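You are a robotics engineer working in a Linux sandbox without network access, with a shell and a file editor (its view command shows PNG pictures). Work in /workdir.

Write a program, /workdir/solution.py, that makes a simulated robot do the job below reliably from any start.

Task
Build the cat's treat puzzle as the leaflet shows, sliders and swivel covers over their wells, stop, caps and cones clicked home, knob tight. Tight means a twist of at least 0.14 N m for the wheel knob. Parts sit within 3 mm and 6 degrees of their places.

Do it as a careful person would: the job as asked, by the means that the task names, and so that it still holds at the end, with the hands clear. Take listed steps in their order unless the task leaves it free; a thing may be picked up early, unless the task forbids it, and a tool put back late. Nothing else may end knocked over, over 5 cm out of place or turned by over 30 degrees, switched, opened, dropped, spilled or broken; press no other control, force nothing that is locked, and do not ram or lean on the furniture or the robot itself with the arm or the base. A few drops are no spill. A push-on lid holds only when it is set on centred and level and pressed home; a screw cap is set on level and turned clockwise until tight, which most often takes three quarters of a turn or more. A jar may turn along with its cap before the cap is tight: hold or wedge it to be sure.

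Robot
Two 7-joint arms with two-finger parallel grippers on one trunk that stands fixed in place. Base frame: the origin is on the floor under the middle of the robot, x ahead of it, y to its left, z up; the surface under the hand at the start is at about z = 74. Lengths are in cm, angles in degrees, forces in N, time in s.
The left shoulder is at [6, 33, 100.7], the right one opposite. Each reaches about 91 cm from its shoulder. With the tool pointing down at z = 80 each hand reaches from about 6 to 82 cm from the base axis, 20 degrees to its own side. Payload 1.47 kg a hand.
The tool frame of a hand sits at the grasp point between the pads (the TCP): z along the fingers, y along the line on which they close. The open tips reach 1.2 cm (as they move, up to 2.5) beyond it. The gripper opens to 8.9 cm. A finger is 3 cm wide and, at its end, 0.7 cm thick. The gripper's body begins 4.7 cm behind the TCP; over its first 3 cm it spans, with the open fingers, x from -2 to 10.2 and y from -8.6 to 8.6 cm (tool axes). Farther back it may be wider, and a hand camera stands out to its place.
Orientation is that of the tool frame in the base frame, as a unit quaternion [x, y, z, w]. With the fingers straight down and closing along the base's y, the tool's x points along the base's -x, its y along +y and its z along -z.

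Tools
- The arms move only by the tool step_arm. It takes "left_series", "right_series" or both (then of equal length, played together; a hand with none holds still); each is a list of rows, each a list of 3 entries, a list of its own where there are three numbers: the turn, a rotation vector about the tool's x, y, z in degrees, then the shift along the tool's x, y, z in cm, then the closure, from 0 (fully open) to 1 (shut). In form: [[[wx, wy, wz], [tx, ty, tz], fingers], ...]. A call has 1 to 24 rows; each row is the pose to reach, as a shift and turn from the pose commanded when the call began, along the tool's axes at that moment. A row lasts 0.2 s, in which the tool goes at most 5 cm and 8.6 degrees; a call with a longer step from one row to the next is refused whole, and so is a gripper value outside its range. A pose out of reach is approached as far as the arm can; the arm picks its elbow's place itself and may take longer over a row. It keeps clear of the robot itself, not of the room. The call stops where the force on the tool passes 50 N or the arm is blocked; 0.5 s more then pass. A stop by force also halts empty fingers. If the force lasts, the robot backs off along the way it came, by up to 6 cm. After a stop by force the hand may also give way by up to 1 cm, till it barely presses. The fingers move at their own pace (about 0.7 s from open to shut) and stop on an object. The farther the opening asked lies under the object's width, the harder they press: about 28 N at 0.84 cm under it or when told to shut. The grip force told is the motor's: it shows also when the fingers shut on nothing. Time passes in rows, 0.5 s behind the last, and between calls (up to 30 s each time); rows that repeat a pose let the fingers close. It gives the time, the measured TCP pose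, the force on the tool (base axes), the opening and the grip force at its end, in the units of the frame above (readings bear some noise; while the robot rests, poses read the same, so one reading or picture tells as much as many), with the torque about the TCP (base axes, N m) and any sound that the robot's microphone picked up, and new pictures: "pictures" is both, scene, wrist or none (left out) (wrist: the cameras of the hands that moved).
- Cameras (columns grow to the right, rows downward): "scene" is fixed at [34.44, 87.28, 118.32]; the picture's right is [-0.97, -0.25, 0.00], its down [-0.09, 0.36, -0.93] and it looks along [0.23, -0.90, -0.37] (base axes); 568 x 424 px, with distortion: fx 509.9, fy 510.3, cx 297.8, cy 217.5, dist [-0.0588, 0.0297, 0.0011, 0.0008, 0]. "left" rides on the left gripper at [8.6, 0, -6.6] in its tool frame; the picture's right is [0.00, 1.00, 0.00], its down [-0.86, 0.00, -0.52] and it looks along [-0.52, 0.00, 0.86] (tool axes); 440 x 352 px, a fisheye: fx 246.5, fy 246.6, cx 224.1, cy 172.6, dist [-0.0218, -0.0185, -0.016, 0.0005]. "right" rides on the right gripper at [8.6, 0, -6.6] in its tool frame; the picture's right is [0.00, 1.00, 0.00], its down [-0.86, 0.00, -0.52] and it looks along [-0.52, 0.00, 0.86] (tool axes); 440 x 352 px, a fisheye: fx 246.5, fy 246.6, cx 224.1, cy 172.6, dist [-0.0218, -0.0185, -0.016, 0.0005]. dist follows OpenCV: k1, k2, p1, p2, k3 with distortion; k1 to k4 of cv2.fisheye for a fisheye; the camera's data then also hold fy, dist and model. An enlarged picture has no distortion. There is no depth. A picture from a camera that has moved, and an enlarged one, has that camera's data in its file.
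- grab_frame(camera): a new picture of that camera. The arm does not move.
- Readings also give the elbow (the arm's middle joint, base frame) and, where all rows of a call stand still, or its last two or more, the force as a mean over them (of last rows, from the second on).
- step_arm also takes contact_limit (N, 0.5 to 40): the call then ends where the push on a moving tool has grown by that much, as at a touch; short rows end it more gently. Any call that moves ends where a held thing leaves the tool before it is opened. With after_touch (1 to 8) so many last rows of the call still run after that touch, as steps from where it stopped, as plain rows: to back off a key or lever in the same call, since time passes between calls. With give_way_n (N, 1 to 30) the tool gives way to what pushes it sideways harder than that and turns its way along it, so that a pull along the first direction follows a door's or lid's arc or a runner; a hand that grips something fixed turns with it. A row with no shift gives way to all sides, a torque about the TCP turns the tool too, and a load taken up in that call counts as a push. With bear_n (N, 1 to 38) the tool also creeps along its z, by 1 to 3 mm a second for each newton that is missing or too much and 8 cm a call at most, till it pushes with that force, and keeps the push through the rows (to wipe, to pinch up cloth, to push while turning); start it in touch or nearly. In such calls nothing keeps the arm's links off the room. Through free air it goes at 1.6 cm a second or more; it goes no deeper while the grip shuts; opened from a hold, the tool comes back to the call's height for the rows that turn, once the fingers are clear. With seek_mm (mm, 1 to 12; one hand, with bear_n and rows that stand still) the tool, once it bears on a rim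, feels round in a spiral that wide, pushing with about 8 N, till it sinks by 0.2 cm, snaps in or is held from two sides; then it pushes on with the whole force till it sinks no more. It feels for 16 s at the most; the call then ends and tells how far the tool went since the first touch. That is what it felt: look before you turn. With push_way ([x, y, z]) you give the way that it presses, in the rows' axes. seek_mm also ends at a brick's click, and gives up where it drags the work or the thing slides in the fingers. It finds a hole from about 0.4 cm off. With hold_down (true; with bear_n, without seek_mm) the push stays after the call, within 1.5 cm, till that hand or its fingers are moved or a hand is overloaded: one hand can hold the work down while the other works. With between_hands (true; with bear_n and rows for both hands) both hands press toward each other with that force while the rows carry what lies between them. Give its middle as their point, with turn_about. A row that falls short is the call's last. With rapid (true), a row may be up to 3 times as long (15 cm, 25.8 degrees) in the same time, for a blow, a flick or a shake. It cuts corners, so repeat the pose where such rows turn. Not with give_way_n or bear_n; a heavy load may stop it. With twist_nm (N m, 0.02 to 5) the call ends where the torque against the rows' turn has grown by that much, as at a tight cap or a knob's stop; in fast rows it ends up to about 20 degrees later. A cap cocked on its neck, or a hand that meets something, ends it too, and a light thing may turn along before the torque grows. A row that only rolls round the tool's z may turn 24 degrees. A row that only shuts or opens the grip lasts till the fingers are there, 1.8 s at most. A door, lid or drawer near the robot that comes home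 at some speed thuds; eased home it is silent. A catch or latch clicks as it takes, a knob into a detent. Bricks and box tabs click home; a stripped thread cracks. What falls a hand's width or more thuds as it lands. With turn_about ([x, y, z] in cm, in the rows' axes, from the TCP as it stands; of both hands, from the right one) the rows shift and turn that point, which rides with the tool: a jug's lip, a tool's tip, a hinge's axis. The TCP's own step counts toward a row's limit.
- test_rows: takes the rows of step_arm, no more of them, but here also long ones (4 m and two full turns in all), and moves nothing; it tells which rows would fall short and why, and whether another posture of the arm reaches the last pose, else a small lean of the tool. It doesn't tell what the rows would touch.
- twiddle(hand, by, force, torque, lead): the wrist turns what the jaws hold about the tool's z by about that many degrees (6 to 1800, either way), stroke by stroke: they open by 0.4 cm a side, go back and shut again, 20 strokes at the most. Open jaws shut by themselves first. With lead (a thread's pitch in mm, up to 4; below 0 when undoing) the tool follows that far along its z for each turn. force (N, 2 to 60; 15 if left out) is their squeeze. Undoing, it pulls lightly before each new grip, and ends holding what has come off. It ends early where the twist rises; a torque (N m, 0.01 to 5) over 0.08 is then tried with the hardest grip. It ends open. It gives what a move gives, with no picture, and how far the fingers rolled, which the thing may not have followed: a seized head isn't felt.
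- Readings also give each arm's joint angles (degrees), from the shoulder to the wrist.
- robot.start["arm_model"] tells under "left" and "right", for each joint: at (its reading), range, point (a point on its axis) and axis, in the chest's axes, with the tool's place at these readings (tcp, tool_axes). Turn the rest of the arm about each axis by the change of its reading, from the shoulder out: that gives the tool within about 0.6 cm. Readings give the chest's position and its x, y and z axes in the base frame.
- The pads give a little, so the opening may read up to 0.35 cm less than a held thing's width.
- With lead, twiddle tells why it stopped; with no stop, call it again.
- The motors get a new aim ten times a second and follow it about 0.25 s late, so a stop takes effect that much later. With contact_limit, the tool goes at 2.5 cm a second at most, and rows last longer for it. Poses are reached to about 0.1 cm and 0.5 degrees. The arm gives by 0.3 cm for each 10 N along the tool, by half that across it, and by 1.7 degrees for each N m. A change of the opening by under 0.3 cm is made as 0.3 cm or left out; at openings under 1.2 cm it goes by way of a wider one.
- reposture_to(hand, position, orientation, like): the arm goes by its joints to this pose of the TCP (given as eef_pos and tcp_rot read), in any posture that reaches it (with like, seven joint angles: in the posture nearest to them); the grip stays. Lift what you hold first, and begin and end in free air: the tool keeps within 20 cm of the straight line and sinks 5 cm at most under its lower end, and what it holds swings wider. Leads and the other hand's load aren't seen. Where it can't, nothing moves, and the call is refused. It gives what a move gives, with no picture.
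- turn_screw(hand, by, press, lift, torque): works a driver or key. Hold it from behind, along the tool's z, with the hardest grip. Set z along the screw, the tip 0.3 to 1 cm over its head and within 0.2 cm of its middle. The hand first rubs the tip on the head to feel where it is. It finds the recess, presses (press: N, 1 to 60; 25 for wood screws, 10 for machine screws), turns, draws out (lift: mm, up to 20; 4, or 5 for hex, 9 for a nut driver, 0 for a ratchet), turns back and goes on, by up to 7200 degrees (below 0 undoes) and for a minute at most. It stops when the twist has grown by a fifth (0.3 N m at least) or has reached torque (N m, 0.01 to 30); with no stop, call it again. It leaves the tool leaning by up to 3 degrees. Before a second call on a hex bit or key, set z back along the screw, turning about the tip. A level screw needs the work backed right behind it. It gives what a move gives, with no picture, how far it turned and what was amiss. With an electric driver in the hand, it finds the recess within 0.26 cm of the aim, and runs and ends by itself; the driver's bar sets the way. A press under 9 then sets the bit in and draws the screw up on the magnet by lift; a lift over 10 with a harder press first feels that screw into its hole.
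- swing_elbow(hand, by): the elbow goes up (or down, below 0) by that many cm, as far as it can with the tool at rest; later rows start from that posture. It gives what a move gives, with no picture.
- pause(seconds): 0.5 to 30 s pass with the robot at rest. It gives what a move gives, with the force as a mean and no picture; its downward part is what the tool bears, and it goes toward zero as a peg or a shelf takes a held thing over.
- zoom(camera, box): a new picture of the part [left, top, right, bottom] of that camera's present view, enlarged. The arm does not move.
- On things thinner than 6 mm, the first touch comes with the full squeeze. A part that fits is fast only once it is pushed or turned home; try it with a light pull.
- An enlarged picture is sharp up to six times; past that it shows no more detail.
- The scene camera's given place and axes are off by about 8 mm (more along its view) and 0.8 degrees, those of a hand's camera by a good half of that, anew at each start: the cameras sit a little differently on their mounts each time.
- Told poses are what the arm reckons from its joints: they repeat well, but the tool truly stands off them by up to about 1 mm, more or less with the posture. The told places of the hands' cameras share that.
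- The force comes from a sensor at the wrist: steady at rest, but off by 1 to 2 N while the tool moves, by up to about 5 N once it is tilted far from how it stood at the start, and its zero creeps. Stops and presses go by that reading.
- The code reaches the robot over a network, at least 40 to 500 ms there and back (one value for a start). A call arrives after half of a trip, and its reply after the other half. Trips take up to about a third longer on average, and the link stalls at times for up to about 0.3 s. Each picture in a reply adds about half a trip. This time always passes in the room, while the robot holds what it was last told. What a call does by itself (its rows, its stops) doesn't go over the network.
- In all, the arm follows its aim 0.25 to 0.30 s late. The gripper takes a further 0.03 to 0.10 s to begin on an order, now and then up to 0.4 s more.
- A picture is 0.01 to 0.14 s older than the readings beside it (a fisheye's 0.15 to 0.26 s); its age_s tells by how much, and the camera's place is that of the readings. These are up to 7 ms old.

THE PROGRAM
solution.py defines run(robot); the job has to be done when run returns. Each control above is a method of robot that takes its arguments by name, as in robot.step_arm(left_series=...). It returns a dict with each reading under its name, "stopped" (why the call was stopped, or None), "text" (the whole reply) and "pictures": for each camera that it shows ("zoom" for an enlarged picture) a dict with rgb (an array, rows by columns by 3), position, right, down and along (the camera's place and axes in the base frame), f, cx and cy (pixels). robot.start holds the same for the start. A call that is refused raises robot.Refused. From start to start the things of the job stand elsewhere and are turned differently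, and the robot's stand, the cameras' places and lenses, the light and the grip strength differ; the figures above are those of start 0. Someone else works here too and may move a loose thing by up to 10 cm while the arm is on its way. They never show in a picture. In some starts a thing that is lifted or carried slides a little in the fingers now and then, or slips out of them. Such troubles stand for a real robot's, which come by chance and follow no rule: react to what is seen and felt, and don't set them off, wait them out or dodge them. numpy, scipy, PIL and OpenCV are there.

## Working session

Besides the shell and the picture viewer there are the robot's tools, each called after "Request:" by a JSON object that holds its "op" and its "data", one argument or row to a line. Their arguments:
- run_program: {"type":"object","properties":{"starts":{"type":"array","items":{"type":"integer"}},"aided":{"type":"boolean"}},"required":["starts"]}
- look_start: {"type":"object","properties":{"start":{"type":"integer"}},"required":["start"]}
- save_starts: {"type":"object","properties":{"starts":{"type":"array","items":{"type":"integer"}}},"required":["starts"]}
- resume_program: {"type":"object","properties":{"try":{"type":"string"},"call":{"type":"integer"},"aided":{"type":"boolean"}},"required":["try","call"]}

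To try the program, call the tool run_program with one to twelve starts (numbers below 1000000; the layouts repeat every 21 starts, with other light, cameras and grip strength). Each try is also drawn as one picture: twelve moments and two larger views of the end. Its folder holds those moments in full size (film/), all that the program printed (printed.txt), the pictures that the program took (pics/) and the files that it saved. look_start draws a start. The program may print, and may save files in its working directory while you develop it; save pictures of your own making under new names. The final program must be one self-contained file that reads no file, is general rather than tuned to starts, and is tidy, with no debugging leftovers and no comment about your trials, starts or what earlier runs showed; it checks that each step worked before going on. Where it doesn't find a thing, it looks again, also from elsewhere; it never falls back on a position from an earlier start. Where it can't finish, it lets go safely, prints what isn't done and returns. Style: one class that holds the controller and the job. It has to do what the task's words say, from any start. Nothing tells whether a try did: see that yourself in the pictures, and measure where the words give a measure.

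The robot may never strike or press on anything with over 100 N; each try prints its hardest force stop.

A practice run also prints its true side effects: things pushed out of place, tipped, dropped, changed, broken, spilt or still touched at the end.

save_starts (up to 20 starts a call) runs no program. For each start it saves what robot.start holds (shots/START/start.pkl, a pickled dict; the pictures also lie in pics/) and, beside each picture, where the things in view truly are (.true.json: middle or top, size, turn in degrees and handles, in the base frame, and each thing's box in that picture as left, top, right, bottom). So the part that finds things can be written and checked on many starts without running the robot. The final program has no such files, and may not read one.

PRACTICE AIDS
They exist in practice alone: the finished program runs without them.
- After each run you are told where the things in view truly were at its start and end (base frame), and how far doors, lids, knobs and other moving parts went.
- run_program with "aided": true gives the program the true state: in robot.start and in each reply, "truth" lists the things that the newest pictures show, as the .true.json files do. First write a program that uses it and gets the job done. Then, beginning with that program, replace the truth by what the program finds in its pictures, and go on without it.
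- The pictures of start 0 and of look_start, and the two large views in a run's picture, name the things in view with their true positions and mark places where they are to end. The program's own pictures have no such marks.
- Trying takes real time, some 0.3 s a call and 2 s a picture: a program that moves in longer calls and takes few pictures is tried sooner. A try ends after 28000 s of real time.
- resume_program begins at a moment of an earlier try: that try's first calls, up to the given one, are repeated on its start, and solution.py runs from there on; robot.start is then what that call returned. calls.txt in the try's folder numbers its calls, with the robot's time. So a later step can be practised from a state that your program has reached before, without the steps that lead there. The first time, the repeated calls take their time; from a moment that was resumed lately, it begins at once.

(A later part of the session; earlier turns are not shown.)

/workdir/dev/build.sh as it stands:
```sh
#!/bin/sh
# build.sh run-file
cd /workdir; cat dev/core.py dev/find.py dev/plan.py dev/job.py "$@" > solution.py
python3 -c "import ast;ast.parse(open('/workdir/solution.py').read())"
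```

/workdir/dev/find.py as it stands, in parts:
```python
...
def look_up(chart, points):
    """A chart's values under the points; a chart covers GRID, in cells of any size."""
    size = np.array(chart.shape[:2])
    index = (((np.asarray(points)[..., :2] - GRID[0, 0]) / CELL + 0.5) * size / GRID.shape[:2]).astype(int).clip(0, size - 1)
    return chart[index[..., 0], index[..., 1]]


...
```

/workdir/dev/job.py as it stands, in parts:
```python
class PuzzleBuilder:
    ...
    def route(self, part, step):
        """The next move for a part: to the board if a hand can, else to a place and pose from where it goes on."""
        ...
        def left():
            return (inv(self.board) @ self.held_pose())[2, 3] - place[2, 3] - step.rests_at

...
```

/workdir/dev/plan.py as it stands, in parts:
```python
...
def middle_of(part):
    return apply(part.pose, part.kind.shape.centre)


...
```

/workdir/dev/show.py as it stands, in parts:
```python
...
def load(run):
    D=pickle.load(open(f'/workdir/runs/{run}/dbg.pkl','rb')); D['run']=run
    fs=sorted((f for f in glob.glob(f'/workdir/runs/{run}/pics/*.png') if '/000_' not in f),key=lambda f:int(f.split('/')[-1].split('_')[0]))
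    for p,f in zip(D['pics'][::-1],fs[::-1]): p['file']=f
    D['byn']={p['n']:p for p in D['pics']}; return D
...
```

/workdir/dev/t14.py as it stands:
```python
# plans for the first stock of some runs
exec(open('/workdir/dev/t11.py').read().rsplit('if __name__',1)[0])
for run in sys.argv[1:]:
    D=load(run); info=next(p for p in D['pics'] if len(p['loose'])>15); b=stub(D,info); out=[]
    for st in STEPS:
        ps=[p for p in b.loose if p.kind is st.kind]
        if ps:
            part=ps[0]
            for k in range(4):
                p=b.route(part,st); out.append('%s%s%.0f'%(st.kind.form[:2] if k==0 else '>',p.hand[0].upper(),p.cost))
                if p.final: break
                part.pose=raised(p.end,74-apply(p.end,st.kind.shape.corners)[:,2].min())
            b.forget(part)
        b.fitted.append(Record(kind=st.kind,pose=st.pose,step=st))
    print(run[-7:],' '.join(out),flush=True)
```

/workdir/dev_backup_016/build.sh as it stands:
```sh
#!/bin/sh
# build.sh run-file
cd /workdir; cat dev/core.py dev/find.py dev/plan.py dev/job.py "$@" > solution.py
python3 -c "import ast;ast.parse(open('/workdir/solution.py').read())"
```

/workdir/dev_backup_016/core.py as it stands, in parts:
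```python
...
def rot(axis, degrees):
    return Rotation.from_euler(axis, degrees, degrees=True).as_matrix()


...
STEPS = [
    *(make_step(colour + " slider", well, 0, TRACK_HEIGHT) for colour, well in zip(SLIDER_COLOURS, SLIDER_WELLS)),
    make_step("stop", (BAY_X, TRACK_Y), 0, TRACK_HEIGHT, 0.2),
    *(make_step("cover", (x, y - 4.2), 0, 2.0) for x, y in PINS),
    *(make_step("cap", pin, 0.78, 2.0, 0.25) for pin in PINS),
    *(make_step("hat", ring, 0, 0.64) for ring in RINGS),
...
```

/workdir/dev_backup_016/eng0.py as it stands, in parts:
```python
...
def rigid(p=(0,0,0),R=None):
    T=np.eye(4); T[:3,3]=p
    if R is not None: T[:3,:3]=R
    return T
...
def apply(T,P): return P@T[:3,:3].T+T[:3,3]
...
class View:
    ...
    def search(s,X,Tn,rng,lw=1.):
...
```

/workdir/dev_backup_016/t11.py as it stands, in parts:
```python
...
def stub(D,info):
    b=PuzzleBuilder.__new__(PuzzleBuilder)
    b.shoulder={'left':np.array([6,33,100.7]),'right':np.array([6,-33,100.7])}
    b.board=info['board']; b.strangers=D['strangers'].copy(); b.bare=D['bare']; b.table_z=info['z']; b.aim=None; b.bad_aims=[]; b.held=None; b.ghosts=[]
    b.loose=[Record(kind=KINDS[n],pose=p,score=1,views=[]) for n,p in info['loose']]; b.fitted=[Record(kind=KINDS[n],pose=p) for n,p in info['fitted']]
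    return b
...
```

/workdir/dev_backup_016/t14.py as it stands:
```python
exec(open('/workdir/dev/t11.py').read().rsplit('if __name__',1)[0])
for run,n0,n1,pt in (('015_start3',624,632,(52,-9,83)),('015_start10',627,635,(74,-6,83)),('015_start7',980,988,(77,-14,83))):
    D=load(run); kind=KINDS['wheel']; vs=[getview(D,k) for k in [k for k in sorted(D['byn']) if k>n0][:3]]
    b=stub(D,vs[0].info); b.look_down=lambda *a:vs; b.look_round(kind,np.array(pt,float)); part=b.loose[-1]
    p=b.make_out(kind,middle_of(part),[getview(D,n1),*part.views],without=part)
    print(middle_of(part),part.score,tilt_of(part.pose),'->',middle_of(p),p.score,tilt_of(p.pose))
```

Request:
{"op": "run_program", "data": {
  "starts": [9]
}}

```text
start 9: the program ran to its end; ended at 174 s after 86 calls; force stops 0; side effects: none; picture: runs/019_start9/film.png
truly, at the start (base frame, cm): puzzle board middle [49.2, -5.7, 77.0], turned 5.0 degrees; red slider middle [42.5, 26.1, 75.3], turned 103.0 degrees; yellow slider middle [70.7, 5.3, 75.3], turned -95.0 degrees; green slider middle [56.8, 29.5, 75.3], turned -137.0 degrees; blue slider middle [87.6, 26.8, 75.3], turned -22.0 degrees; swivel cover middle [75.5, 32.4, 75.2], turned 172.0 degrees; swivel cover middle [48.4, 13.6, 75.2], turned 10.0 degrees; swivel cover middle [73.2, 14.1, 75.2], turned -88.0 degrees; treat hat middle [88.9, -27.1, 75.4], turned 32.0 degrees; treat hat middle [74.0, -46.5, 75.4], turned -11.0 degrees; treat wheel middle [55.6, -49.9, 75.3], turned -162.0 degrees; track stop middle [59.5, -27.4, 75.3], turned -112.0 degrees; pin cap middle [54.8, 9.8, 74.8], turned 155.0 degrees; pin cap middle [64.5, 30.2, 74.8], turned 16.0 degrees; pin cap middle [60.9, 13.6, 74.8], turned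 -131.0 degrees; paw cone middle [51.0, -28.5, 75.1], turned 40.0 degrees
truly, at the end (base frame, cm): puzzle board middle [49.2, -5.7, 77.0], turned 5.0 degrees; red slider middle [38.3, 22.0, 75.3], turned 105.0 degrees; yellow slider middle [70.7, 5.3, 75.3], turned -95.0 degrees; green slider middle [56.8, 29.5, 75.3], turned -137.0 degrees; blue slider middle [56.0, 19.9, 75.3], turned 75.0 degrees; swivel cover middle [75.5, 32.4, 75.2], turned 172.0 degrees; swivel cover middle [48.4, 13.6, 75.2], turned 10.0 degrees; swivel cover middle [73.2, 14.1, 75.2], turned -88.0 degrees; treat hat middle [64.0, -36.1, 75.4], turned -88.0 degrees; treat hat middle [74.0, -46.5, 75.4], turned -11.0 degrees; treat wheel middle [55.6, -49.9, 75.3], turned -162.0 degrees; track stop middle [59.5, -27.4, 75.3], turned -112.0 degrees; pin cap middle [54.8, 9.8, 74.8], turned 155.0 degrees; pin cap middle [64.5, 30.2, 74.8], turned 16.0 degrees; pin cap middle [60.9, 13.6, 74.8], turned -131.0 degrees; paw cone middle [51.0, -28.5, 75.1], turned 40.0 degrees
19
blue slider [88. 27. 75.] ok
hat [ 89. -27.  75.] ok
```

```bash
cd /workdir; grep -E '!!|picked|TOUCH' runs/019_start9/log.txt | cut -c1-200; nproc; time (for r in 018_start1 018_start4 018_start9 018_start13 018_start14 018_start15 018_start16 018_start17 018_start18 018_start19 018_start20 016_start3 016_start5 016_start7; do echo $r; done | xargs -P 4 -n 1 timeout 500 python3 dev/t14.py 2>&1 | cut -c1-300)
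```

```text
 #21 r step contact=3 [47.24 -24.03 76.44] F [0.0 0.0 0.3] Tz 0.00 gap 0.00 TOUCH 
 #33 l step contact=3 [49.62 26.01 76.43] F [-0.5 0.1 1.1] Tz 0.01 gap 0.00 TOUCH 
 picked left relay[56 20] pitch 50 cost 55.0 gap 1.60 [-23 70 39 72 -13 5 -36]
 #60 l step contact=3 [55.57 18.87 78.26] F [0.1 -0.2 -0.1] Tz 0.02 gap 1.60 TOUCH 
 picked right final pitch 41 cost 10.9 gap 4.22 [-5 69 13 54 23 25 -52]
 #84 r step contact=3 [64.05 -35.28 77.93] F [-0.4 -0.9 1.3] Tz 0.04 gap 4.22 TOUCH 
2
_start4 slL4 slL0 slL0 slR0 stR8 coL8 coL3 coL3 caR4 caL4 caL3 haR3 haR2 coR1 >R10 >R0 coR12 >R0 coR1 >R11 >R0 coL13 >R0 whR0 knR0
_start1 slL1 slL1 slL1 slL3 stR0 coL3 coL1 coL1 caL0 caL9 caL0 haR0 haL0 coR0 >R11 >R0 coR0 >R11 >R0 coR11 >L0 coR11 >L1 whR4 knR2
start13 slL2 slL1 slL8 slR1 stR1 coL4 coL3 coL5 caL4 caL3 caL5 haL6 haR11 coR1 >R11 >L2 coR5 >R10 >L2 coR2 coR2 >R10 >R0 whR5 knR4
_start9 slL2 slL3 slL2 slL11 >L2 stR0 coR0 coL4 coL1 caL0 caL0 caL0 haR1 haR11 coR1 >R10 >R0 coR5 >R11 >R0 coR3 >R10 >R0 coR11 >R0 whR0 knR1
start14 slL1 slL0 slL0 slR8 stR2 coL1 coL2 coL1 caL2 caL2 caR3 haR1 haR0 coR10 >R0 coR0 >R10 >R0 coR24 >R0 coR8 >R11 >R0 whR0 knR0
start15 slL1 slL1 slL1 slL2 stR1 coL1 coL5 coL5 caL0 caL1 caL1 haL0 haL3 coR0 >L10 >L0 coR11 >L0 coR5 >R10 >L0 coL11 >L0 whR4 knL2
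start16 slL1 slL0 slL1 slL6 stL0 coL0 coL2 coL3 caL0 caL0 caL1 haL1 haR2 coR2 >R10 >R0 coR0 >L10 >R0 coR3 >R10 >L0 coR0 >R10 >R0 whR0 knR0
start18 slL2 slR1 slL2 slR1 stR7 coL3 coL2 coL4 caL7 caR2 caL3 haL0 haR0 coR1 >R12 >R0 coR11 >R0 coR11 >R0 coL10 >R0 whR6 knR0
start17 slL2 slR1 slL3 slL3 stR1 coL0 coL5 coL6 caL2 caL3 caR3 haR1 haR0 coR0 >R11 >R0 coR21 >R0 coL10 >R0 coR0 >R11 >R0 whR0 knR2
start19 slR1 slL1 slL2 slL1 stR1 coL0 coL2 coL2 caL2 caL6 caL3 haR3 haR2 coR4 >L11 >R0 coR1 >R10 >R0 coR1 >R10 >R0 coL12 >R0 whR2 knR3
start20 slL2 slL2 slL6 slL2 stR0 coL1 coL1 coL2 caL12 caL1 caL0 haR3 haR0 coR3 >R10 >R0 coR2 >R10 >R0 coR5 >L10 >L0 coR0 >R10 >L2 whR1 knR1
_start5 slL2 slL1 slL14 >L1 slL4 stR6 coL4 coL1 coL1 caL0 caL0 caL0 haL0 haL0 coL18 >R0 coR11 >R1 coR11 >L2 coR0 >L10 >L0 whR2 knR0
_start3 slR5 slL1 slL7 slR1 stR1 coL1 coL2 coL2 caL0 caL0 caL0 haR0 haR14 coR11 >R0 coR2 >L12 >R0 coR6 >L12 >R0 coR15 >R0 whR0 knR0
_start7 slR2 slR1 slL9 slR4 stR2 coL4 coL5 coL7 caL5 caL8 caL10 haL2 haR3 coL15 >R2 coL0 >R10 >R1 coR1 >R10 >R0 coL11 >R0 whR5 knR4
real	0m30.138s
user	0m54.881s
sys	0m2.178s
```

```bash
cd /workdir; cat > dev/t20.py <<'E'
# random displacements of far parts
exec(open('/workdir/dev/t11.py').read().rsplit('if __name__',1)[0])
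rng=np.random.default_rng(1)
for run in sys.argv[1:]:
    D=load(run); info=next(p for p in D['pics'] if len(p['loose'])>15); n=bad=0; out=[]
    for i in range(19):
      for rep in range(3):
        b=stub(D,info); part=b.loose[i]; a=rng.uniform(0,360); d=rng.uniform(4,10)
        part.pose=rigid(rot('z',a)[:,0]*d)@part.pose; m=middle_of(part)
        room=b.room(part); pts=apply(part.pose,part.kind.shape.corners)
        if look_up(room.far,pts).max()>74.5 or not look_up(b.bare,pts).all(): continue
        n+=1; k=next(j for j,s in enumerate(STEPS) if s.kind is part.kind)
        b.fitted=[Record(kind=s.kind,pose=s.pose,step=s) for s in STEPS[:k]]
        b.loose=[p for p in b.loose if not any(s.kind is p.kind for s in STEPS[:k])]
        try:
            p=b.route(part,STEPS[k])
            if p.cost>25: out.append('%s(%.0f,%.0f)c%.0f'%(part.kind.name[:3],*m[:2],p.cost))
        except RuntimeError: bad+=1; out.append('FAIL %s(%.0f,%.0f)'%(part.kind.name[:3],*m[:2]))
    print(run[-7:],n,bad,' '.join(out),flush=True)
E
time (for r in 018_start1 018_start4 018_start9 018_start13 018_start14 018_start15 018_start16 018_start17 018_start18 018_start19 018_start20 016_start3 016_start5 016_start7 017_start8 017_start11 017_start12 012_start0 012_start2 012_start6 012_start10; do echo $r; done | xargs -P 2 -n 1 timeout 500 python3 dev/t20.py 2>&1 | cut -c1-300)
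```

```text
_start4 38 0 
_start1 31 0 
_start9 35 0 con(30,-34)c28 blu(87,31)c51
start13 41 1 FAIL hat(97,-27)
start14 39 1 FAIL con(91,-30)
start15 40 0 cap(77,32)c52
start16 29 0 
start17 34 0 
start18 40 0 whe(90,-29)c27
start19 36 0 
start20 28 0 
_start3 42 0 
_start5 41 0 
_start7 39 1 FAIL gre(94,26)
_start8 29 0 
start11 32 0 
start12 32 0 
_start2 36 0 
_start0 29 1 con(77,-26)c52 FAIL cap(89,34)
_start6 36 0 
start10 35 1 FAIL con(93,-21)
real	1m24.701s
user	2m26.758s
sys	0m1.669s
```

```bash
cd /workdir; sh dev/build.sh dev/debug.py dev/run_full.py; cp solution.py dev/sol_020.py; cat dev/run_full.py
```

```text
def run(robot):
    S=instrument(robot); b=PuzzleBuilder(robot); t=time.time()
    import builtins
    globals()['print']=lambda *a,**k:(builtins.print(*a,**k) if 'file' in k or 'rouble' not in str(a[0]) else None)
    try: b.build()
    except Exception: S.say(traceback.format_exc()); print('CRASH')
    finally:
        S.say('END calls',S.n,'real %.0f cpu %.0f'%(time.time()-t,time.process_time())); dump(S,b)
```

Request:
{"op": "run_program", "data": {
  "starts": [30,34,35,57,37,38]
}}

```text
start 30: the program ran to its end; ended at 1351 s after 882 calls; force stops 0; side effects: none; picture: runs/020_start30/film.png
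truly, at the start (base frame, cm): puzzle board middle [49.2, -5.7, 77.0], turned 5.0 degrees; red slider middle [42.5, 26.1, 75.3], turned 103.0 degrees; yellow slider middle [70.7, 5.3, 75.3], turned -95.0 degrees; green slider middle [56.8, 29.5, 75.3], turned -137.0 degrees; blue slider middle [87.6, 26.8, 75.3], turned -22.0 degrees; swivel cover middle [75.5, 32.4, 75.2], turned 172.0 degrees; swivel cover middle [48.4, 13.6, 75.2], turned 10.0 degrees; swivel cover middle [73.2, 14.1, 75.2], turned -88.0 degrees; treat hat middle [88.9, -27.1, 75.4], turned 32.0 degrees; treat hat middle [74.0, -46.5, 75.4], turned -11.0 degrees; treat wheel middle [55.6, -49.9, 75.3], turned -162.0 degrees; track stop middle [59.5, -27.4, 75.3], turned -112.0 degrees; pin cap middle [54.8, 9.8, 74.8], turned 155.0 degrees; pin cap middle [64.5, 30.2, 74.8], turned 16.0 degrees; pin cap middle [60.9, 13.6, 74.8], turned -131.0 degrees; paw cone middle [51.0, -28.5, 75.1], turned 40.0 degrees
truly, at the end (base frame, cm): puzzle board middle [49.2, -5.7, 77.0], turned 5.0 degrees; red slider middle [38.1, -14.0, 77.5], turned -175.0 degrees; yellow slider middle [43.3, -13.7, 77.5], turned -175.0 degrees; green slider middle [48.4, -13.2, 77.5], turned -176.0 degrees; blue slider middle [53.6, -12.8, 77.5], turned 5.0 degrees; swivel cover middle [41.3, -0.3, 77.4], turned 4.0 degrees; swivel cover middle [36.6, -0.5, 77.4], turned 5.0 degrees; swivel cover middle [46.2, 0.1, 77.4], turned 5.0 degrees; treat hat middle [43.8, -7.4, 77.6], turned -52.0 degrees; treat hat middle [37.6, -7.8, 77.6], turned 41.0 degrees; treat wheel middle [56.6, 0.3, 77.5], turned -112.0 degrees; track stop middle [58.6, -12.4, 77.5], turned -176.0 degrees; pin cap middle [45.9, 2.5, 77.8], turned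 144.0 degrees; pin cap middle [41.1, 2.1, 77.8], turned -26.0 degrees; pin cap middle [36.3, 1.8, 77.8], turned -158.0 degrees; paw cone middle [62.5, -6.4, 78.2], turned -70.0 degrees
The puzzle is built.

start 34: the program ran to its end; ended at 1319 s after 917 calls; force stops 0; side effects: none; picture: runs/020_start34/film.png
truly, at the start (base frame, cm): puzzle board middle [71.0, 4.5, 77.0], turned -90.0 degrees; red slider middle [51.5, 2.6, 75.3], turned -137.0 degrees; yellow slider middle [49.4, 38.5, 75.3], turned -2.0 degrees; green slider middle [86.4, 38.9, 75.3], turned 91.0 degrees; blue slider middle [39.8, 15.2, 75.3], turned -171.0 degrees; swivel cover middle [49.0, 18.3, 75.2], turned 140.0 degrees; swivel cover middle [76.2, 36.0, 75.2], turned 31.0 degrees; swivel cover middle [80.7, 47.0, 75.2], turned -54.0 degrees; treat hat middle [68.5, -16.2, 75.4], turned 107.0 degrees; treat hat middle [89.0, -25.5, 75.4], turned 177.0 degrees; treat wheel middle [43.0, -28.9, 75.3], turned 91.0 degrees; track stop middle [54.3, -8.4, 75.3], turned -24.0 degrees; pin cap middle [67.1, 40.0, 74.8], turned -148.0 degrees; pin cap middle [78.2, 24.7, 74.8], turned -126.0 degrees; pin cap middle [67.0, 29.3, 74.8], turned -111.0 degrees; paw cone middle [76.8, -20.9, 75.1], turned 30.0 degrees
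truly, at the end (base frame, cm): puzzle board middle [70.9, 4.5, 77.0], turned -91.0 degrees; red slider middle [63.5, 16.3, 77.5], turned -90.0 degrees; yellow slider middle [63.4, 11.1, 77.5], turned -90.0 degrees; green slider middle [63.3, 6.0, 77.5], turned 90.0 degrees; blue slider middle [63.3, 0.7, 77.5], turned 89.0 degrees; swivel cover middle [77.0, 11.8, 77.4], turned -91.0 degrees; swivel cover middle [77.1, 16.6, 77.4], turned -91.0 degrees; swivel cover middle [77.0, 7.0, 77.4], turned -91.0 degrees; treat hat middle [69.7, 16.4, 77.6], turned -179.0 degrees; treat hat middle [69.6, 10.1, 77.6], turned -136.0 degrees; treat wheel middle [76.2, -3.3, 77.5], turned 18.0 degrees; track stop middle [63.3, -4.3, 77.5], turned -91.0 degrees; pin cap middle [79.3, 7.0, 77.8], turned 137.0 degrees; pin cap middle [79.3, 11.8, 77.8], turned -136.0 degrees; pin cap middle [79.4, 16.6, 77.8], turned 178.0 degrees; paw cone middle [69.0, -4.5, 78.2], turned 86.0 degrees
The puzzle is built.

start 35: the program ran to its end; ended at 1202 s after 847 calls; force stops 0; side effects: none; picture: runs/020_start35/film.png
truly, at the start (base frame, cm): puzzle board middle [61.0, -5.5, 77.0], turned -90.0 degrees; red slider middle [72.3, 14.0, 75.3], turned 110.0 degrees; yellow slider middle [51.7, 33.1, 75.3], turned -21.0 degrees; green slider middle [37.8, -5.1, 75.3], turned -19.0 degrees; blue slider middle [76.0, -10.8, 75.3], turned 170.0 degrees; swivel cover middle [40.4, 28.8, 75.2], turned -149.0 degrees; swivel cover middle [71.9, 26.3, 75.2], turned 62.0 degrees; swivel cover middle [72.1, 40.3, 75.2], turned -66.0 degrees; treat hat middle [74.8, -31.1, 75.4], turned 172.0 degrees; treat hat middle [52.3, -32.2, 75.4], turned 70.0 degrees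; treat wheel middle [65.8, -49.8, 75.3], turned 178.0 degrees; track stop middle [38.1, -35.2, 75.3], turned -2.0 degrees; pin cap middle [38.2, 19.9, 74.8], turned -131.0 degrees; pin cap middle [75.4, 20.0, 74.8], turned -89.0 degrees; pin cap middle [63.3, 22.8, 74.8], turned 123.0 degrees; paw cone middle [66.1, -31.9, 75.1], turned -155.0 degrees
truly, at the end (base frame, cm): puzzle board middle [61.0, -5.5, 77.0], turned -90.0 degrees; red slider middle [53.5, 6.3, 77.5], turned 90.0 degrees; yellow slider middle [53.5, 1.1, 77.5], turned -90.0 degrees; green slider middle [53.4, -4.1, 77.5], turned -90.0 degrees; blue slider middle [53.5, -9.2, 77.5], turned 89.0 degrees; swivel cover middle [67.1, 6.7, 77.4], turned -90.0 degrees; swivel cover middle [67.0, 1.9, 77.4], turned -90.0 degrees; swivel cover middle [67.0, -2.9, 77.4], turned -90.0 degrees; treat hat middle [59.7, 0.1, 77.6], turned -158.0 degrees; treat hat middle [59.7, 6.4, 77.6], turned 101.0 degrees; treat wheel middle [66.4, -13.2, 77.5], turned -154.0 degrees; track stop middle [53.4, -14.3, 77.5], turned 90.0 degrees; pin cap middle [69.4, 6.7, 77.8], turned -131.0 degrees; pin cap middle [69.4, 1.9, 77.8], turned -131.0 degrees; pin cap middle [69.4, -2.9, 77.8], turned 108.0 degrees; paw cone middle [59.1, -6.1, 78.2], turned 16.0 degrees
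The puzzle is built.

start 57: the program ran to its end; ended at 1290 s after 846 calls; force stops 0; side effects: none; picture: runs/020_start57/film.png
truly, at the start (base frame, cm): puzzle board middle [65.6, 14.5, 77.0], turned -83.0 degrees; red slider middle [57.6, 43.5, 75.3], turned 91.0 degrees; yellow slider middle [48.9, 28.9, 75.3], turned -77.0 degrees; green slider middle [67.2, 39.7, 75.3], turned -146.0 degrees; blue slider middle [35.3, 42.4, 75.3], turned 7.0 degrees; swivel cover middle [41.7, 26.6, 75.2], turned 159.0 degrees; swivel cover middle [68.1, 56.5, 75.2], turned 119.0 degrees; swivel cover middle [81.3, 46.9, 75.2], turned -156.0 degrees; treat hat middle [44.2, -27.8, 75.4], turned -133.0 degrees; treat hat middle [46.3, 18.7, 75.4], turned 173.0 degrees; treat wheel middle [68.1, -19.0, 75.3], turned -104.0 degrees; track stop middle [47.3, -9.0, 75.3], turned 12.0 degrees; pin cap middle [46.9, 35.5, 74.8], turned 141.0 degrees; pin cap middle [50.1, 47.3, 74.8], turned 151.0 degrees; pin cap middle [75.2, 37.4, 74.8], turned 136.0 degrees; paw cone middle [61.3, -31.5, 75.1], turned -179.0 degrees
truly, at the end (base frame, cm): puzzle board middle [65.5, 14.5, 77.0], turned -84.0 degrees; red slider middle [56.7, 25.4, 77.5], turned 97.0 degrees; yellow slider middle [57.4, 20.2, 77.5], turned -84.0 degrees; green slider middle [57.9, 15.1, 77.5], turned 96.0 degrees; blue slider middle [58.6, 9.8, 77.5], turned -84.0 degrees; swivel cover middle [70.7, 22.6, 77.4], turned -84.0 degrees; swivel cover middle [70.2, 27.3, 77.4], turned -82.0 degrees; swivel cover middle [71.2, 17.8, 77.4], turned -83.0 degrees; treat hat middle [63.6, 19.9, 77.6], turned -98.0 degrees; treat hat middle [63.0, 26.2, 77.6], turned 178.0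 degrees; treat wheel middle [71.8, 7.4, 77.5], turned -130.0 degrees; track stop middle [59.0, 4.9, 77.5], turned -84.0 degrees; pin cap middle [72.5, 27.6, 77.8], turned 89.0 degrees; pin cap middle [73.0, 22.8, 77.8], turned 73.0 degrees; pin cap middle [73.6, 18.0, 77.8], turned 65.0 degrees; paw cone middle [63.8, 13.7, 78.2], turned 92.0 degrees
The puzzle is built.

start 37: the program ran to its end; ended at 1579 s after 855 calls; force stops 0; side effects: none; picture: runs/020_start37/film.png
truly, at the start (base frame, cm): puzzle board middle [60.6, 2.5, 77.0], turned -85.0 degrees; red slider middle [51.0, 49.3, 75.3], turned 6.0 degrees; yellow slider middle [57.5, 44.5, 75.3], turned 173.0 degrees; green slider middle [72.0, 47.7, 75.3], turned -11.0 degrees; blue slider middle [76.4, 7.9, 75.3], turned 178.0 degrees; swivel cover middle [33.2, 20.4, 75.2], turned -69.0 degrees; swivel cover middle [61.2, 26.0, 75.2], turned -6.0 degrees; swivel cover middle [80.0, 30.5, 75.2], turned -13.0 degrees; treat hat middle [42.0, -21.1, 75.4], turned 50.0 degrees; treat hat middle [75.3, -19.0, 75.4], turned -124.0 degrees; treat wheel middle [60.4, -37.3, 75.3], turned -179.0 degrees; track stop middle [40.8, -11.3, 75.3], turned -93.0 degrees; pin cap middle [70.1, 34.6, 74.8], turned 162.0 degrees; pin cap middle [50.6, 35.1, 74.8], turned 123.0 degrees; pin cap middle [70.0, 28.6, 74.8], turned -61.0 degrees; paw cone middle [53.3, -26.4, 75.1], turned -82.0 degrees
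truly, at the end (base frame, cm): puzzle board middle [60.5, 2.4, 77.0], turned -85.0 degrees; red slider middle [52.0, 13.6, 77.5], turned -85.0 degrees; yellow slider middle [52.6, 8.4, 77.5], turned 95.0 degrees; green slider middle [52.9, 3.2, 77.5], turned -85.0 degrees; blue slider middle [53.4, -1.9, 77.5], turned -86.0 degrees; swivel cover middle [66.4, 5.5, 77.4], turned -85.0 degrees; swivel cover middle [65.6, 15.1, 77.4], turned -85.0 degrees; swivel cover middle [66.0, 10.3, 77.4], turned -85.0 degrees; treat hat middle [58.3, 14.1, 77.6], turned 82.0 degrees; treat hat middle [58.8, 8.0, 77.6], turned -57.0 degrees; treat wheel middle [66.6, -4.8, 77.5], turned -157.0 degrees; track stop middle [53.8, -7.0, 77.5], turned -85.0 degrees; pin cap middle [67.9, 15.3, 77.8], turned 155.0 degrees; pin cap middle [68.7, 5.7, 77.8], turned 88.0 degrees; pin cap middle [68.3, 10.5, 77.8], turned -80.0 degrees; paw cone middle [59.8, -10.9, 78.2], turned 50.0 degrees
The puzzle is built.

start 38: the program ran to its end; ended at 1286 s after 818 calls; force stops 0; side effects: none; picture: runs/020_start38/film.png
truly, at the start (base frame, cm): puzzle board middle [64.4, -6.1, 77.0], turned -83.0 degrees; red slider middle [63.7, 38.7, 75.3], turned -177.0 degrees; yellow slider middle [47.8, 9.6, 75.3], turned -79.0 degrees; green slider middle [65.4, 29.0, 75.3], turned 61.0 degrees; blue slider middle [74.9, 32.8, 75.3], turned 1.0 degrees; swivel cover middle [84.9, 24.5, 75.2], turned -124.0 degrees; swivel cover middle [46.2, 19.6, 75.2], turned -159.0 degrees; swivel cover middle [70.2, 19.9, 75.2], turned 119.0 degrees; treat hat middle [63.2, -28.2, 75.4], turned 120.0 degrees; treat hat middle [74.7, -27.8, 75.4], turned 154.0 degrees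; treat wheel middle [53.9, -45.0, 75.3], turned 132.0 degrees; track stop middle [47.1, 0.3, 75.3], turned 59.0 degrees; pin cap middle [46.5, -7.1, 74.8], turned 177.0 degrees; pin cap middle [55.8, 17.8, 74.8], turned -32.0 degrees; pin cap middle [51.1, 34.5, 74.8], turned -13.0 degrees; paw cone middle [70.8, -42.4, 75.1], turned 35.0 degrees
truly, at the end (base frame, cm): puzzle board middle [64.4, -6.2, 77.0], turned -83.0 degrees; red slider middle [55.6, 4.7, 77.5], turned 97.0 degrees; yellow slider middle [56.2, -0.4, 77.5], turned -83.0 degrees; green slider middle [56.8, -5.7, 77.5], turned -83.0 degrees; blue slider middle [57.3, -10.9, 77.5], turned -83.0 degrees; swivel cover middle [69.0, 6.7, 77.4], turned -83.0 degrees; swivel cover middle [70.1, -2.8, 77.4], turned -84.0 degrees; swivel cover middle [69.5, 1.9, 77.4], turned -84.0 degrees; treat hat middle [61.7, 5.4, 77.6], turned 157.0 degrees; treat hat middle [62.5, -0.7, 77.6], turned -154.0 degrees; treat wheel middle [70.6, -13.2, 77.5], turned 168.0 degrees; track stop middle [57.9, -15.8, 77.5], turned 96.0 degrees; pin cap middle [71.8, 2.2, 77.8], turned -175.0 degrees; pin cap middle [72.4, -2.6, 77.8], turned -57.0 degrees; pin cap middle [71.3, 6.9, 77.8], turned -106.0 degrees; paw cone middle [62.6, -7.0, 78.2], turned 9.0 degrees
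The puzzle is built.
```

```bash
cd /workdir; for s in 30 34 35 57 37 38; do echo "--- $s"; grep -E '!!|>> (put|take|surv)|leant|REFUSED|SCREWED|found|LOWERED.*False|END|Trace' runs/020_start$s/log.txt | cut -c1-130; done
```

```text
--- 30
 >> survey #2
 LOWERED blue slider False beside -1.5 left 0.95 calls 5 gave(tool) [0.05 -0.00] board [0.04 -0.03] pitch -0 [28 60 27 55 -25 70 1
!! travel #244 RuntimeError('the left arm was stopped in row 5 (left hand): the held thing left the tool; the commanded pose is no
 found cov[72.0 29.7 75.2]0.87/0
!! travel #527 RuntimeError('the right arm was stopped in row 3 (right hand): the held thing left the tool; the commanded pose is 
 found con[60.3 -31.4 75.1]0.92/90
 LOWERED cone False beside -0.5 left 0.82 calls 6 gave(tool) [-0.04 0.01] board [-0.04 -0.02] pitch 0 [8 35 21 99 -17 48 18]
 SCREWED #870 turned 2167 [-0.07 -0.01 -0.79]
END calls 882 real 2961 cpu 72
--- 34
 >> survey #2
 LOWERED red slider False beside 0.5 left 0.99 calls 4 gave(tool) [0.12 -0.03] board [0.04 0.12] pitch -0 [29 55 6 60 -6 65 5]
 LOWERED blue slider False beside 2.7 left 1.00 calls 5 gave(tool) [-0.07 -0.04] board [-0.07 0.04] pitch 0 [39 55 -10 62 10 64 -6
 LOWERED cover False beside 1.4 left 0.61 calls 9 gave(tool) [-0.25 -0.02] board [-0.03 -0.25] pitch 11 [30 54 -19 68 16 49 9]
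!! insert #249 RuntimeError('the cover has met its pin and tipped in the fingers')
 >> put_aside #250
 SCREWED #901 turned 2168 [-0.12 -0.20 -1.02]
END calls 917 real 3146 cpu 54
--- 35
 >> survey #2
!! travel #212 RuntimeError('the left arm was stopped in row 13 (left hand): the held thing left the tool; the commanded pose is n
 found cov[70.2 15.4 75.1]0.92/0
!! align #484 RuntimeError('the fingers would be in the way of the cone')
 >> put_aside #485
 LOWERED cone False beside -0.8 left 0.83 calls 6 gave(tool) [0.04 0.01] board [-0.02 0.04] pitch 0 [-17 38 42 104 -33 50 -4]
 SCREWED #814 turned 2164 [-0.03 -0.04 -0.85]
 >> take_again #831
END calls 847 real 2809 cpu 62
--- 57
 >> survey #2
 LOWERED red slider False beside 1.5 left 0.97 calls 4 gave(tool) [-0.01 -0.03] board [-0.03 0.00] pitch -1 [18 36 11 93 -8 52 10]
 LOWERED green slider False beside 3.2 left 1.01 calls 4 gave(tool) [0.07 0.06] board [0.07 -0.06] pitch 0 [10 38 22 93 -17 52 -44
 LOWERED cone False beside -0.3 left 0.78 calls 6 gave(tool) [-0.06 0.04] board [-0.03 -0.07] pitch -1 [5 45 23 84 -20 56 -20]
 LOWERED cone False beside 0.6 left 0.72 calls 7 gave(tool) [-0.05 0.05] board [-0.02 -0.07] pitch -1 [5 45 23 84 -20 56 -20]
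 LOWERED cone False beside -0.9 left 0.87 calls 6 gave(tool) [-0.05 -0.04] board [-0.06 0.01] pitch 0 [4 44 23 85 -19 55 -21]
 LOWERED cone False beside -0.4 left 0.72 calls 7 gave(tool) [0.01 0.00] board [0.01 0.01] pitch -1 [11 49 22 75 -18 60 -4]
 SCREWED #832 turned 2164 [-0.03 -0.01 -0.91]
END calls 846 real 3162 cpu 54
--- 37
 >> survey #2
 LOWERED red slider False beside 2.1 left 1.01 calls 4 gave(tool) [0.04 -0.02] board [0.03 0.03] pitch -1 [29 41 14 87 -11 54 -24]
 LOWERED green slider False beside 2.0 left 0.93 calls 4 gave(tool) [0.02 0.00] board [0.01 0.02] pitch 1 [32 40 11 88 -9 53 20]
 LOWERED blue slider False beside 2.5 left 0.71 calls 4 gave(tool) [0.03 -0.10] board [-0.10 -0.03] pitch 20 [64 38 -22 95 -9 44 8
 LOWERED stop False beside 1.7 left 1.09 calls 4 gave(tool) [-0.02 -0.02] board [-0.02 0.02] pitch -3 [36 42 5 83 -5 58 -41]
 LOWERED cone False beside -0.0 left 0.73 calls 6 gave(tool) [0.05 0.05] board [0.02 0.07] pitch -1 [12 48 30 81 -26 60 12]
 SCREWED #837 turned 2239 [0.07 0.01 -0.73]
END calls 855 real 3810 cpu 55
--- 38
 >> survey #2
 LOWERED blue slider False beside 1.4 left 0.89 calls 4 gave(tool) [-0.14 0.06] board [-0.02 -0.15] pitch 11 [40 50 7 72 -12 48 28
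 SCREWED #806 turned 2166 [0.01 -0.03 -0.85]
END calls 818 real 3043 cpu 55
```

View /workdir/runs/020_start30/film.png

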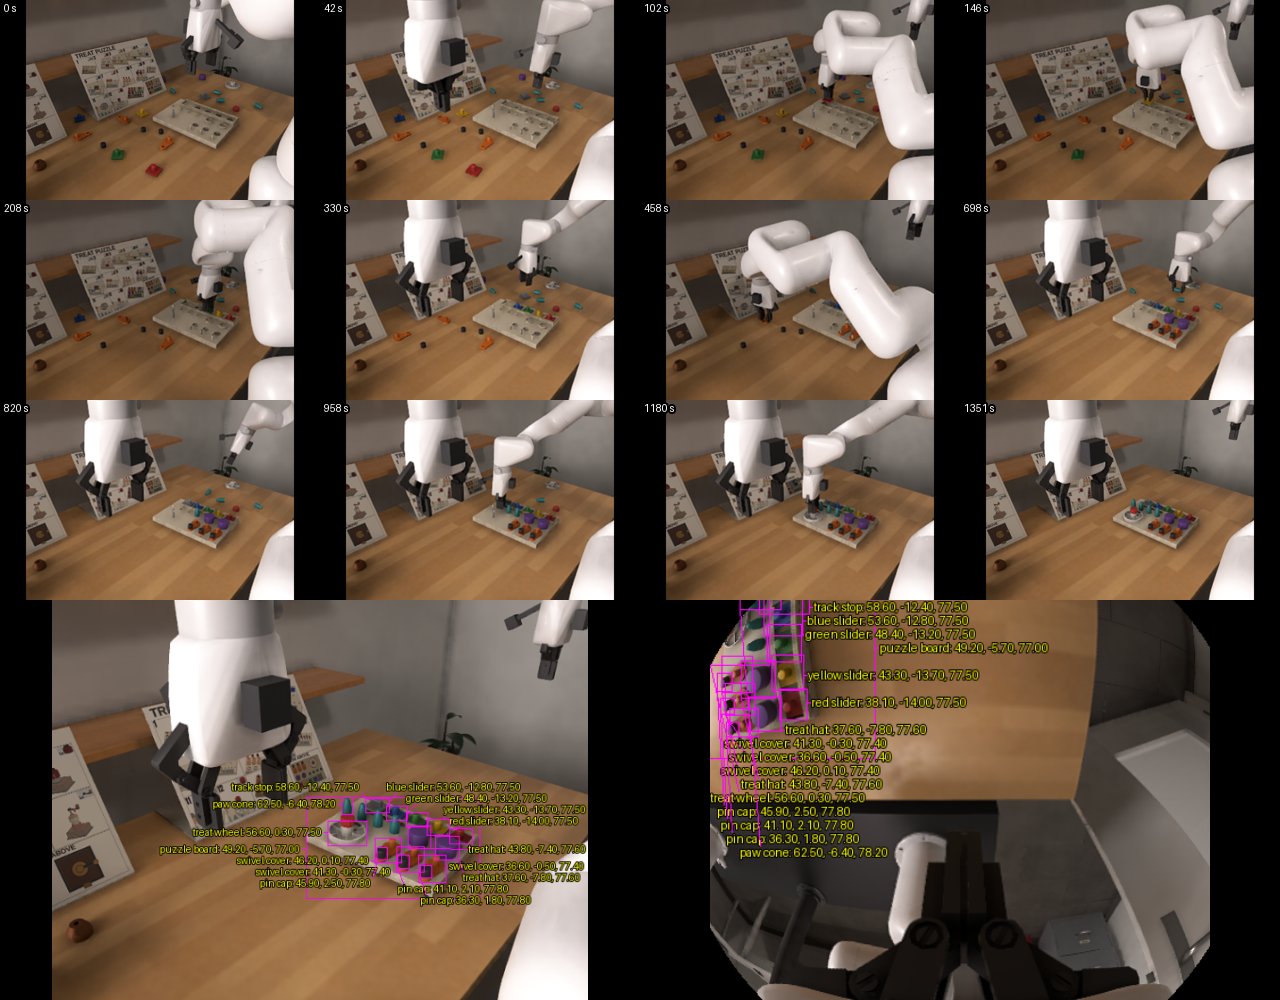

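```bash
cd /workdir; ls runs/020_start35 runs/020_start35/film | head -40; sed -n '/SCREWED/,$p' runs/020_start35/log.txt | cut -c1-150; grep -B8 'would be in the way' runs/020_start35/log.txt | cut -c1-150; ls dev | tr '\n' ' '
```

```text
runs/020_start35:
calls.txt
dbg.pkl
film
film.png
log.txt
pics
printed.txt
solution.py

runs/020_start35/film:
00_0s.png
01_40s.png
02_102s.png
03_142s.png
04_199s.png
05_278s.png
06_434s.png
07_595s.png
08_736s.png
09_862s.png
10_1065s.png
11_1202s.png
 SCREWED #814 turned 2164 [-0.03 -0.04 -0.85]
 board #819 [-0.01 -0.06 -0.02][0.0 0.0 -0.2] z 76.15 sh 0.78/784 x1
 CHECK #818 knob [0.07 0.02 -0.02][-0.0 0.0 85.6] True sh 0.90/48 x1
 >> review #819
 >> look_over_board #819
 board #823 [0.01 -0.52 -0.04][-0.0 0.0 0.0] z 76.15 
 CHECK #821 red slider [0.12 0.02 -0.00][0.0 -0.0 179.5] True 
 CHECK #821 yellow slider [0.10 0.06 0.00][-0.0 -0.1 -179.7] True 
 CHECK #821 green slider [0.07 -0.08 0.00][-0.0 0.0 180.0] True 
 CHECK #823 blue slider [-0.08 0.02 -0.00][0.1 0.0 179.2] True sh 0.93/61 x1
 CHECK #823 stop [-0.80 -0.57 0.00][-0.1 0.0 -179.2] True sh 0.93/73 x5
 CHECK #821 cover [0.10 0.06 -0.00][0.0 -0.0 0.4] True sh 0.93/73 x5
 CHECK #821 cover [0.12 -0.05 -0.01][0.0 0.0 0.5] True sh 0.93/73 x5
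 CHECK #821 cover [0.37 0.02 -0.00][0.1 0.0 4.9] True sh 0.93/73 x5
 CHECK #821 cap [0.04 0.01 -0.00][0.0 -0.0 90.2] True sh 0.93/73 x5
 CHECK #821 cap [0.03 -0.01 -0.00][0.0 0.0 45.2] True sh 0.93/73 x5
 CHECK #821 cap [0.01 -0.02 -0.00][0.0 -0.0 75.5] True sh 0.93/73 x5
 CHECK #821 hat [0.01 0.03 -0.01][0.0 0.0 117.7] True sh 0.93/73 x5
 CHECK #821 hat [0.04 0.03 -0.01][0.0 -0.0 118.0] True sh 0.93/73 x5
 CHECK #823 cone [-0.01 0.03 -0.00][0.0 -0.1 119.8] True sh 0.96/52 x6
 CHECK #823 cone [0.03 0.10 -0.00][0.0 0.0 163.8] True sh 0.97/38 x7
 CHECK #823 cone [0.02 0.04 -0.00][-0.0 -0.0 104.5] True sh 0.97/39 x8
 CHECK #823 cone [-0.02 0.03 -0.00][0.0 -0.1 150.7] True sh 0.98/52 x9
 CHECK #823 wheel [-0.06 0.05 -0.02][-0.1 0.1 119.6] True sh 0.98/242 x10
 CHECK #823 knob [0.02 0.10 -0.01][0.0 -0.0 86.4] True sh 0.98/48 x14
== stop #823 t=1160
 board #826 [0.04 0.08 0.03][-0.0 0.0 0.0] z 76.18 sh 0.73/853 x1
 CHECK #825 stop [0.11 0.04 0.02][-0.1 -0.2 -179.7] True sh 0.95/92 x4
== cover #826 t=1165
 parked right [13 14 11 117 -4 49 -65]
 board #831 [0.00 -0.09 0.04][0.1 -0.0 -0.1] z 76.22 sh 0.63/812 x1
 CHECK #830 cover [0.35 -0.01 0.01][-0.1 -0.0 5.7] True sh 0.99/96 x1
 >> take_again #831
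 parked left [22 54 19 56 -16 72 27]
 #835 r step contact=6 [65.10 -3.23 79.67] F [0.6 0.1 0.4] Tz 0.00 gap 2.80  
 >> grip_anew #836
 #840 r step contact=4.5 [65.10 -2.87 79.66] F [0.3 -0.1 0.3] Tz -0.01 gap 1.40  
 board #845 [-0.04 -0.05 -0.07][-0.0 0.0 0.1] z 76.15 sh 0.73/805 x1
 CHECK #844 cover [0.07 0.01 -0.00][-0.0 0.0 0.3] True sh 0.98/95 x1
 parked right [17 46 16 69 -12 67 18]
END calls 847 real 2809 cpu 62
 held #470 [-0.04 0.05 -0.02][0.1 -0.6 -0.2] sh 0.94/54 x1
 #471 r step contact=5 [49.70 -31.95 77.83] F [0.5 -0.3 0.2] Tz -0.03 gap 2.20  
 #472 r step contact=3 [49.64 -31.93 77.11] F [0.2 -0.1 0.5] Tz 0.00 gap 2.20 TOUCH 
 inspect #477 right [47.94 -32.00 75.99] moved [-0.05 -0.01 -0.07] score 0.94 tilt 0
 #479 r step contact=6 [47.92 -32.00 76.93] F [0.2 0.0 0.5] Tz -0.01 gap 3.64  
 picked right final pitch 0 cost 0.2 gap 2.20 [8 10 -7 140 2 30 -2]
 held #483 [0.02 0.07 0.03][0.1 0.1 -0.2] sh 1.00/50 x1
 board #484 [0.02 0.00 -0.01][-0.0 0.0 0.1] z 76.16 sh 0.69/719 x1
!! align #484 RuntimeError('the fingers would be in the way of the cone')
b0.pkl b1.pkl ba2.py ba3.py ba4.py ba5.py ba6.py ba7.py ba8.py ba_board.py base.py build.sh col.py core.py core_v2.py core_v3.py debug.py debug_ok.py draw.py ed.py eng0.py find.py find_v2.py find_v3.py fk.py job.py job0.py job_v1.py job_v2.py job_v3.py lib.py m5.pkl mont.py ortho.py plan.py plan_v2.py plan_v3.py pp.py run_drop.py run_full.py run_knob.py run_part.py run_survey.py run_x.py show.py sol_012.py sol_017.py sol_020.py t1.py t10.py t11.py t12.py t13.py t14.py t15.py t16.py t17.py t18.py t19.py t2.py t20.py t3.py t4.py t5.py t6.py t7.py t8.py t9.py truth.py 
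```

```bash
cd /workdir; python3 - <<'E'
import glob,re,pickle,numpy as np
for d in sorted(glob.glob('runs/012_*')+glob.glob('runs/017_*')+glob.glob('runs/020_*')+glob.glob('runs/016_*')):
    try: D=pickle.load(open(d+'/dbg.pkl','rb'))
    except Exception as e: continue
    B=D['board']; yaw=np.degrees(np.arctan2(B[1,0],B[0,0])); out=[]
    for l in open(d+'/log.txt'):
        m=re.search(r'LOWERED (\w+ slider|stop) (\w+) beside (\S+) left.*board \[(\S+) (\S+)\]',l)
        if m: out.append(('%s'%m[1][0]+('+' if m[2]=='True' else '!'+m[3])+'(%s)'%m[5]))
    print(d[5:],'%.0f'%yaw,' '.join(out))
E
```

```text
012_start0 7 r+(0.01) y+(-0.01) g+(0.02) b+(-0.07) s+(-0.02)
012_start10 -91 r!3.0(-0.16) r+(0.08) y+(-0.02) g+(-0.00) b+(-0.06) s+(-0.04)
012_start2 -4 r+(-0.00) y+(-0.06) g+(-0.02) b+(-0.01) s!1.9(-0.07) s+(0.06)
012_start6 -91 r!2.3(0.01) r+(0.02) y+(-0.01) g!2.6(0.00) g+(0.01) b+(0.00) s+(-0.01)
016_start10 -90 r+(-0.02) s+(0.03)
016_start3 5 r+(0.07) s+(-0.01)
016_start5 87 r+(0.01) s+(-0.02)
016_start7 -91 s+(0.03)
017_start11 -89 r!2.7(0.13) r+(0.02) y+(0.01) g+(0.05) b!2.7(-0.04) b+(0.04) s+(0.01)
017_start12 -90 r+(0.02) y+(0.04) g!2.4(0.08) g+(0.06) b+(0.05) s+(-0.01)
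017_start8 -90 r+(0.02) y!3.0(0.01) y+(0.04) g+(0.04) b+(0.01) s!3.1(-0.02) s+(0.05)
017_start9 4 r+(-0.01) y+(-0.01) g+(-0.10)
020_start30 5 r+(0.01) y+(0.01) g+(0.01) b!-1.5(-0.03) b+(-0.11) s+(-0.04)
020_start34 -91 r!0.5(0.12) r+(-0.00) y+(0.00) g+(0.02) b!2.7(0.04) b+(0.04) s+(0.03)
020_start35 -90 r+(0.05) y+(0.04) g+(0.02) b+(0.03) s+(-0.03)
020_start37 -85 r!2.1(0.03) r+(0.04) y+(0.06) g!2.0(0.02) g+(-0.00) b!2.5(-0.03) b+(0.02) s!1.7(0.02) s+(0.04)
020_start38 -83 r+(0.04) y+(-0.05) g+(0.05) b!1.4(-0.15) b+(0.04) s+(0.01)
020_start57 -83 r!1.5(0.00) r+(0.06) y+(-0.00) g!3.2(-0.06) g+(-0.02) b+(0.04) s+(0.01)
```

```bash
cd /workdir; python3 - <<'E'
import glob,re,pickle,numpy as np,collections
G=collections.defaultdict(list); 
for d in sorted(glob.glob('runs/012_*')+glob.glob('runs/017_*')+glob.glob('runs/020_*')):
    D=pickle.load(open(d+'/dbg.pkl','rb'))
    B=D['board']; yaw=np.degrees(np.arctan2(B[1,0],B[0,0])); out=''; miss=0
    for l in open(d+'/log.txt'):
        m=re.search(r'LOWERED ([\w ]+) (True|False) beside (\S+) left.*tool\) \[(\S+) (\S+)\] board \[(\S+) (\S+)\] pitch (\S+)',l)
        if m:
            k=m[1].split()[-1]
            if m[2]=='True' and not miss: G[k].append([float(m[i]) for i in (4,5,6,7)])
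            miss=m[2]=='False'
            if k in('cone','cap','cover'): out+=(k[2] if m[2]=='True' else '!%s'%m[3])+' '
    print(d[5:],'%.0f'%yaw,out)
for k,v in G.items(): print(k,len(v),np.mean(v,0).round(3),np.std(v,0).round(3))
E
```

```text
012_start0 7 v v v p p p n n !-0.3 n n 
012_start10 -91 v v v p p p !0.3 n n !-0.7 n !0.1 n 
012_start2 -4 v v v p p p n n n n 
012_start6 -91 v v v p p p !0.2 n n n !-0.3 n 
017_start11 -89 v v v p p p !-0.3 !-0.2 !-0.5 n n n !-0.7 n 
017_start12 -90 v v !3.1 v p p p n n n n 
017_start8 -90 v !2.9 !1.3 !2.2 !4.2 !3.9 !6.0 v !-0.3 !4.7 !3.6 !3.7 !3.9 !3.4 v p p p n n n n 
017_start9 4 
020_start30 5 v v v p p p n n !-0.5 n n 
020_start34 -91 v !1.4 v v p p p n n n n 
020_start35 -90 v v v p p p n n !-0.8 n n 
020_start37 -85 v v v p p p !-0.0 n n n n 
020_start38 -83 v v v p p p n n n n 
020_start57 -83 v v v p p p n !-0.3 !0.6 !-0.9 n !-0.4 n n 
slider 39 [ 0.019 -0.006  0.019  0.006] [0.035 0.04  0.038 0.036]
stop 10 [ 0.022  0.008  0.047 -0.009] [0.047 0.025 0.023 0.023]
cover 35 [0.013 0.014 0.02  0.006] [0.044 0.035 0.033 0.045]
cap 39 [-0.093  0.027 -0.035 -0.073] [0.057 0.044 0.053 0.073]
hat 26 [0.032 0.001 0.006 0.031] [0.039 0.028 0.036 0.034]
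cone 39 [-0.018  0.033  0.029  0.013] [0.054 0.044 0.057 0.044]
wheel 13 [0.032 0.023 0.006 0.035] [0.038 0.033 0.034 0.036]
knob 13 [-0.071  0.052  0.042 -0.034] [0.038 0.035 0.07  0.048]
```

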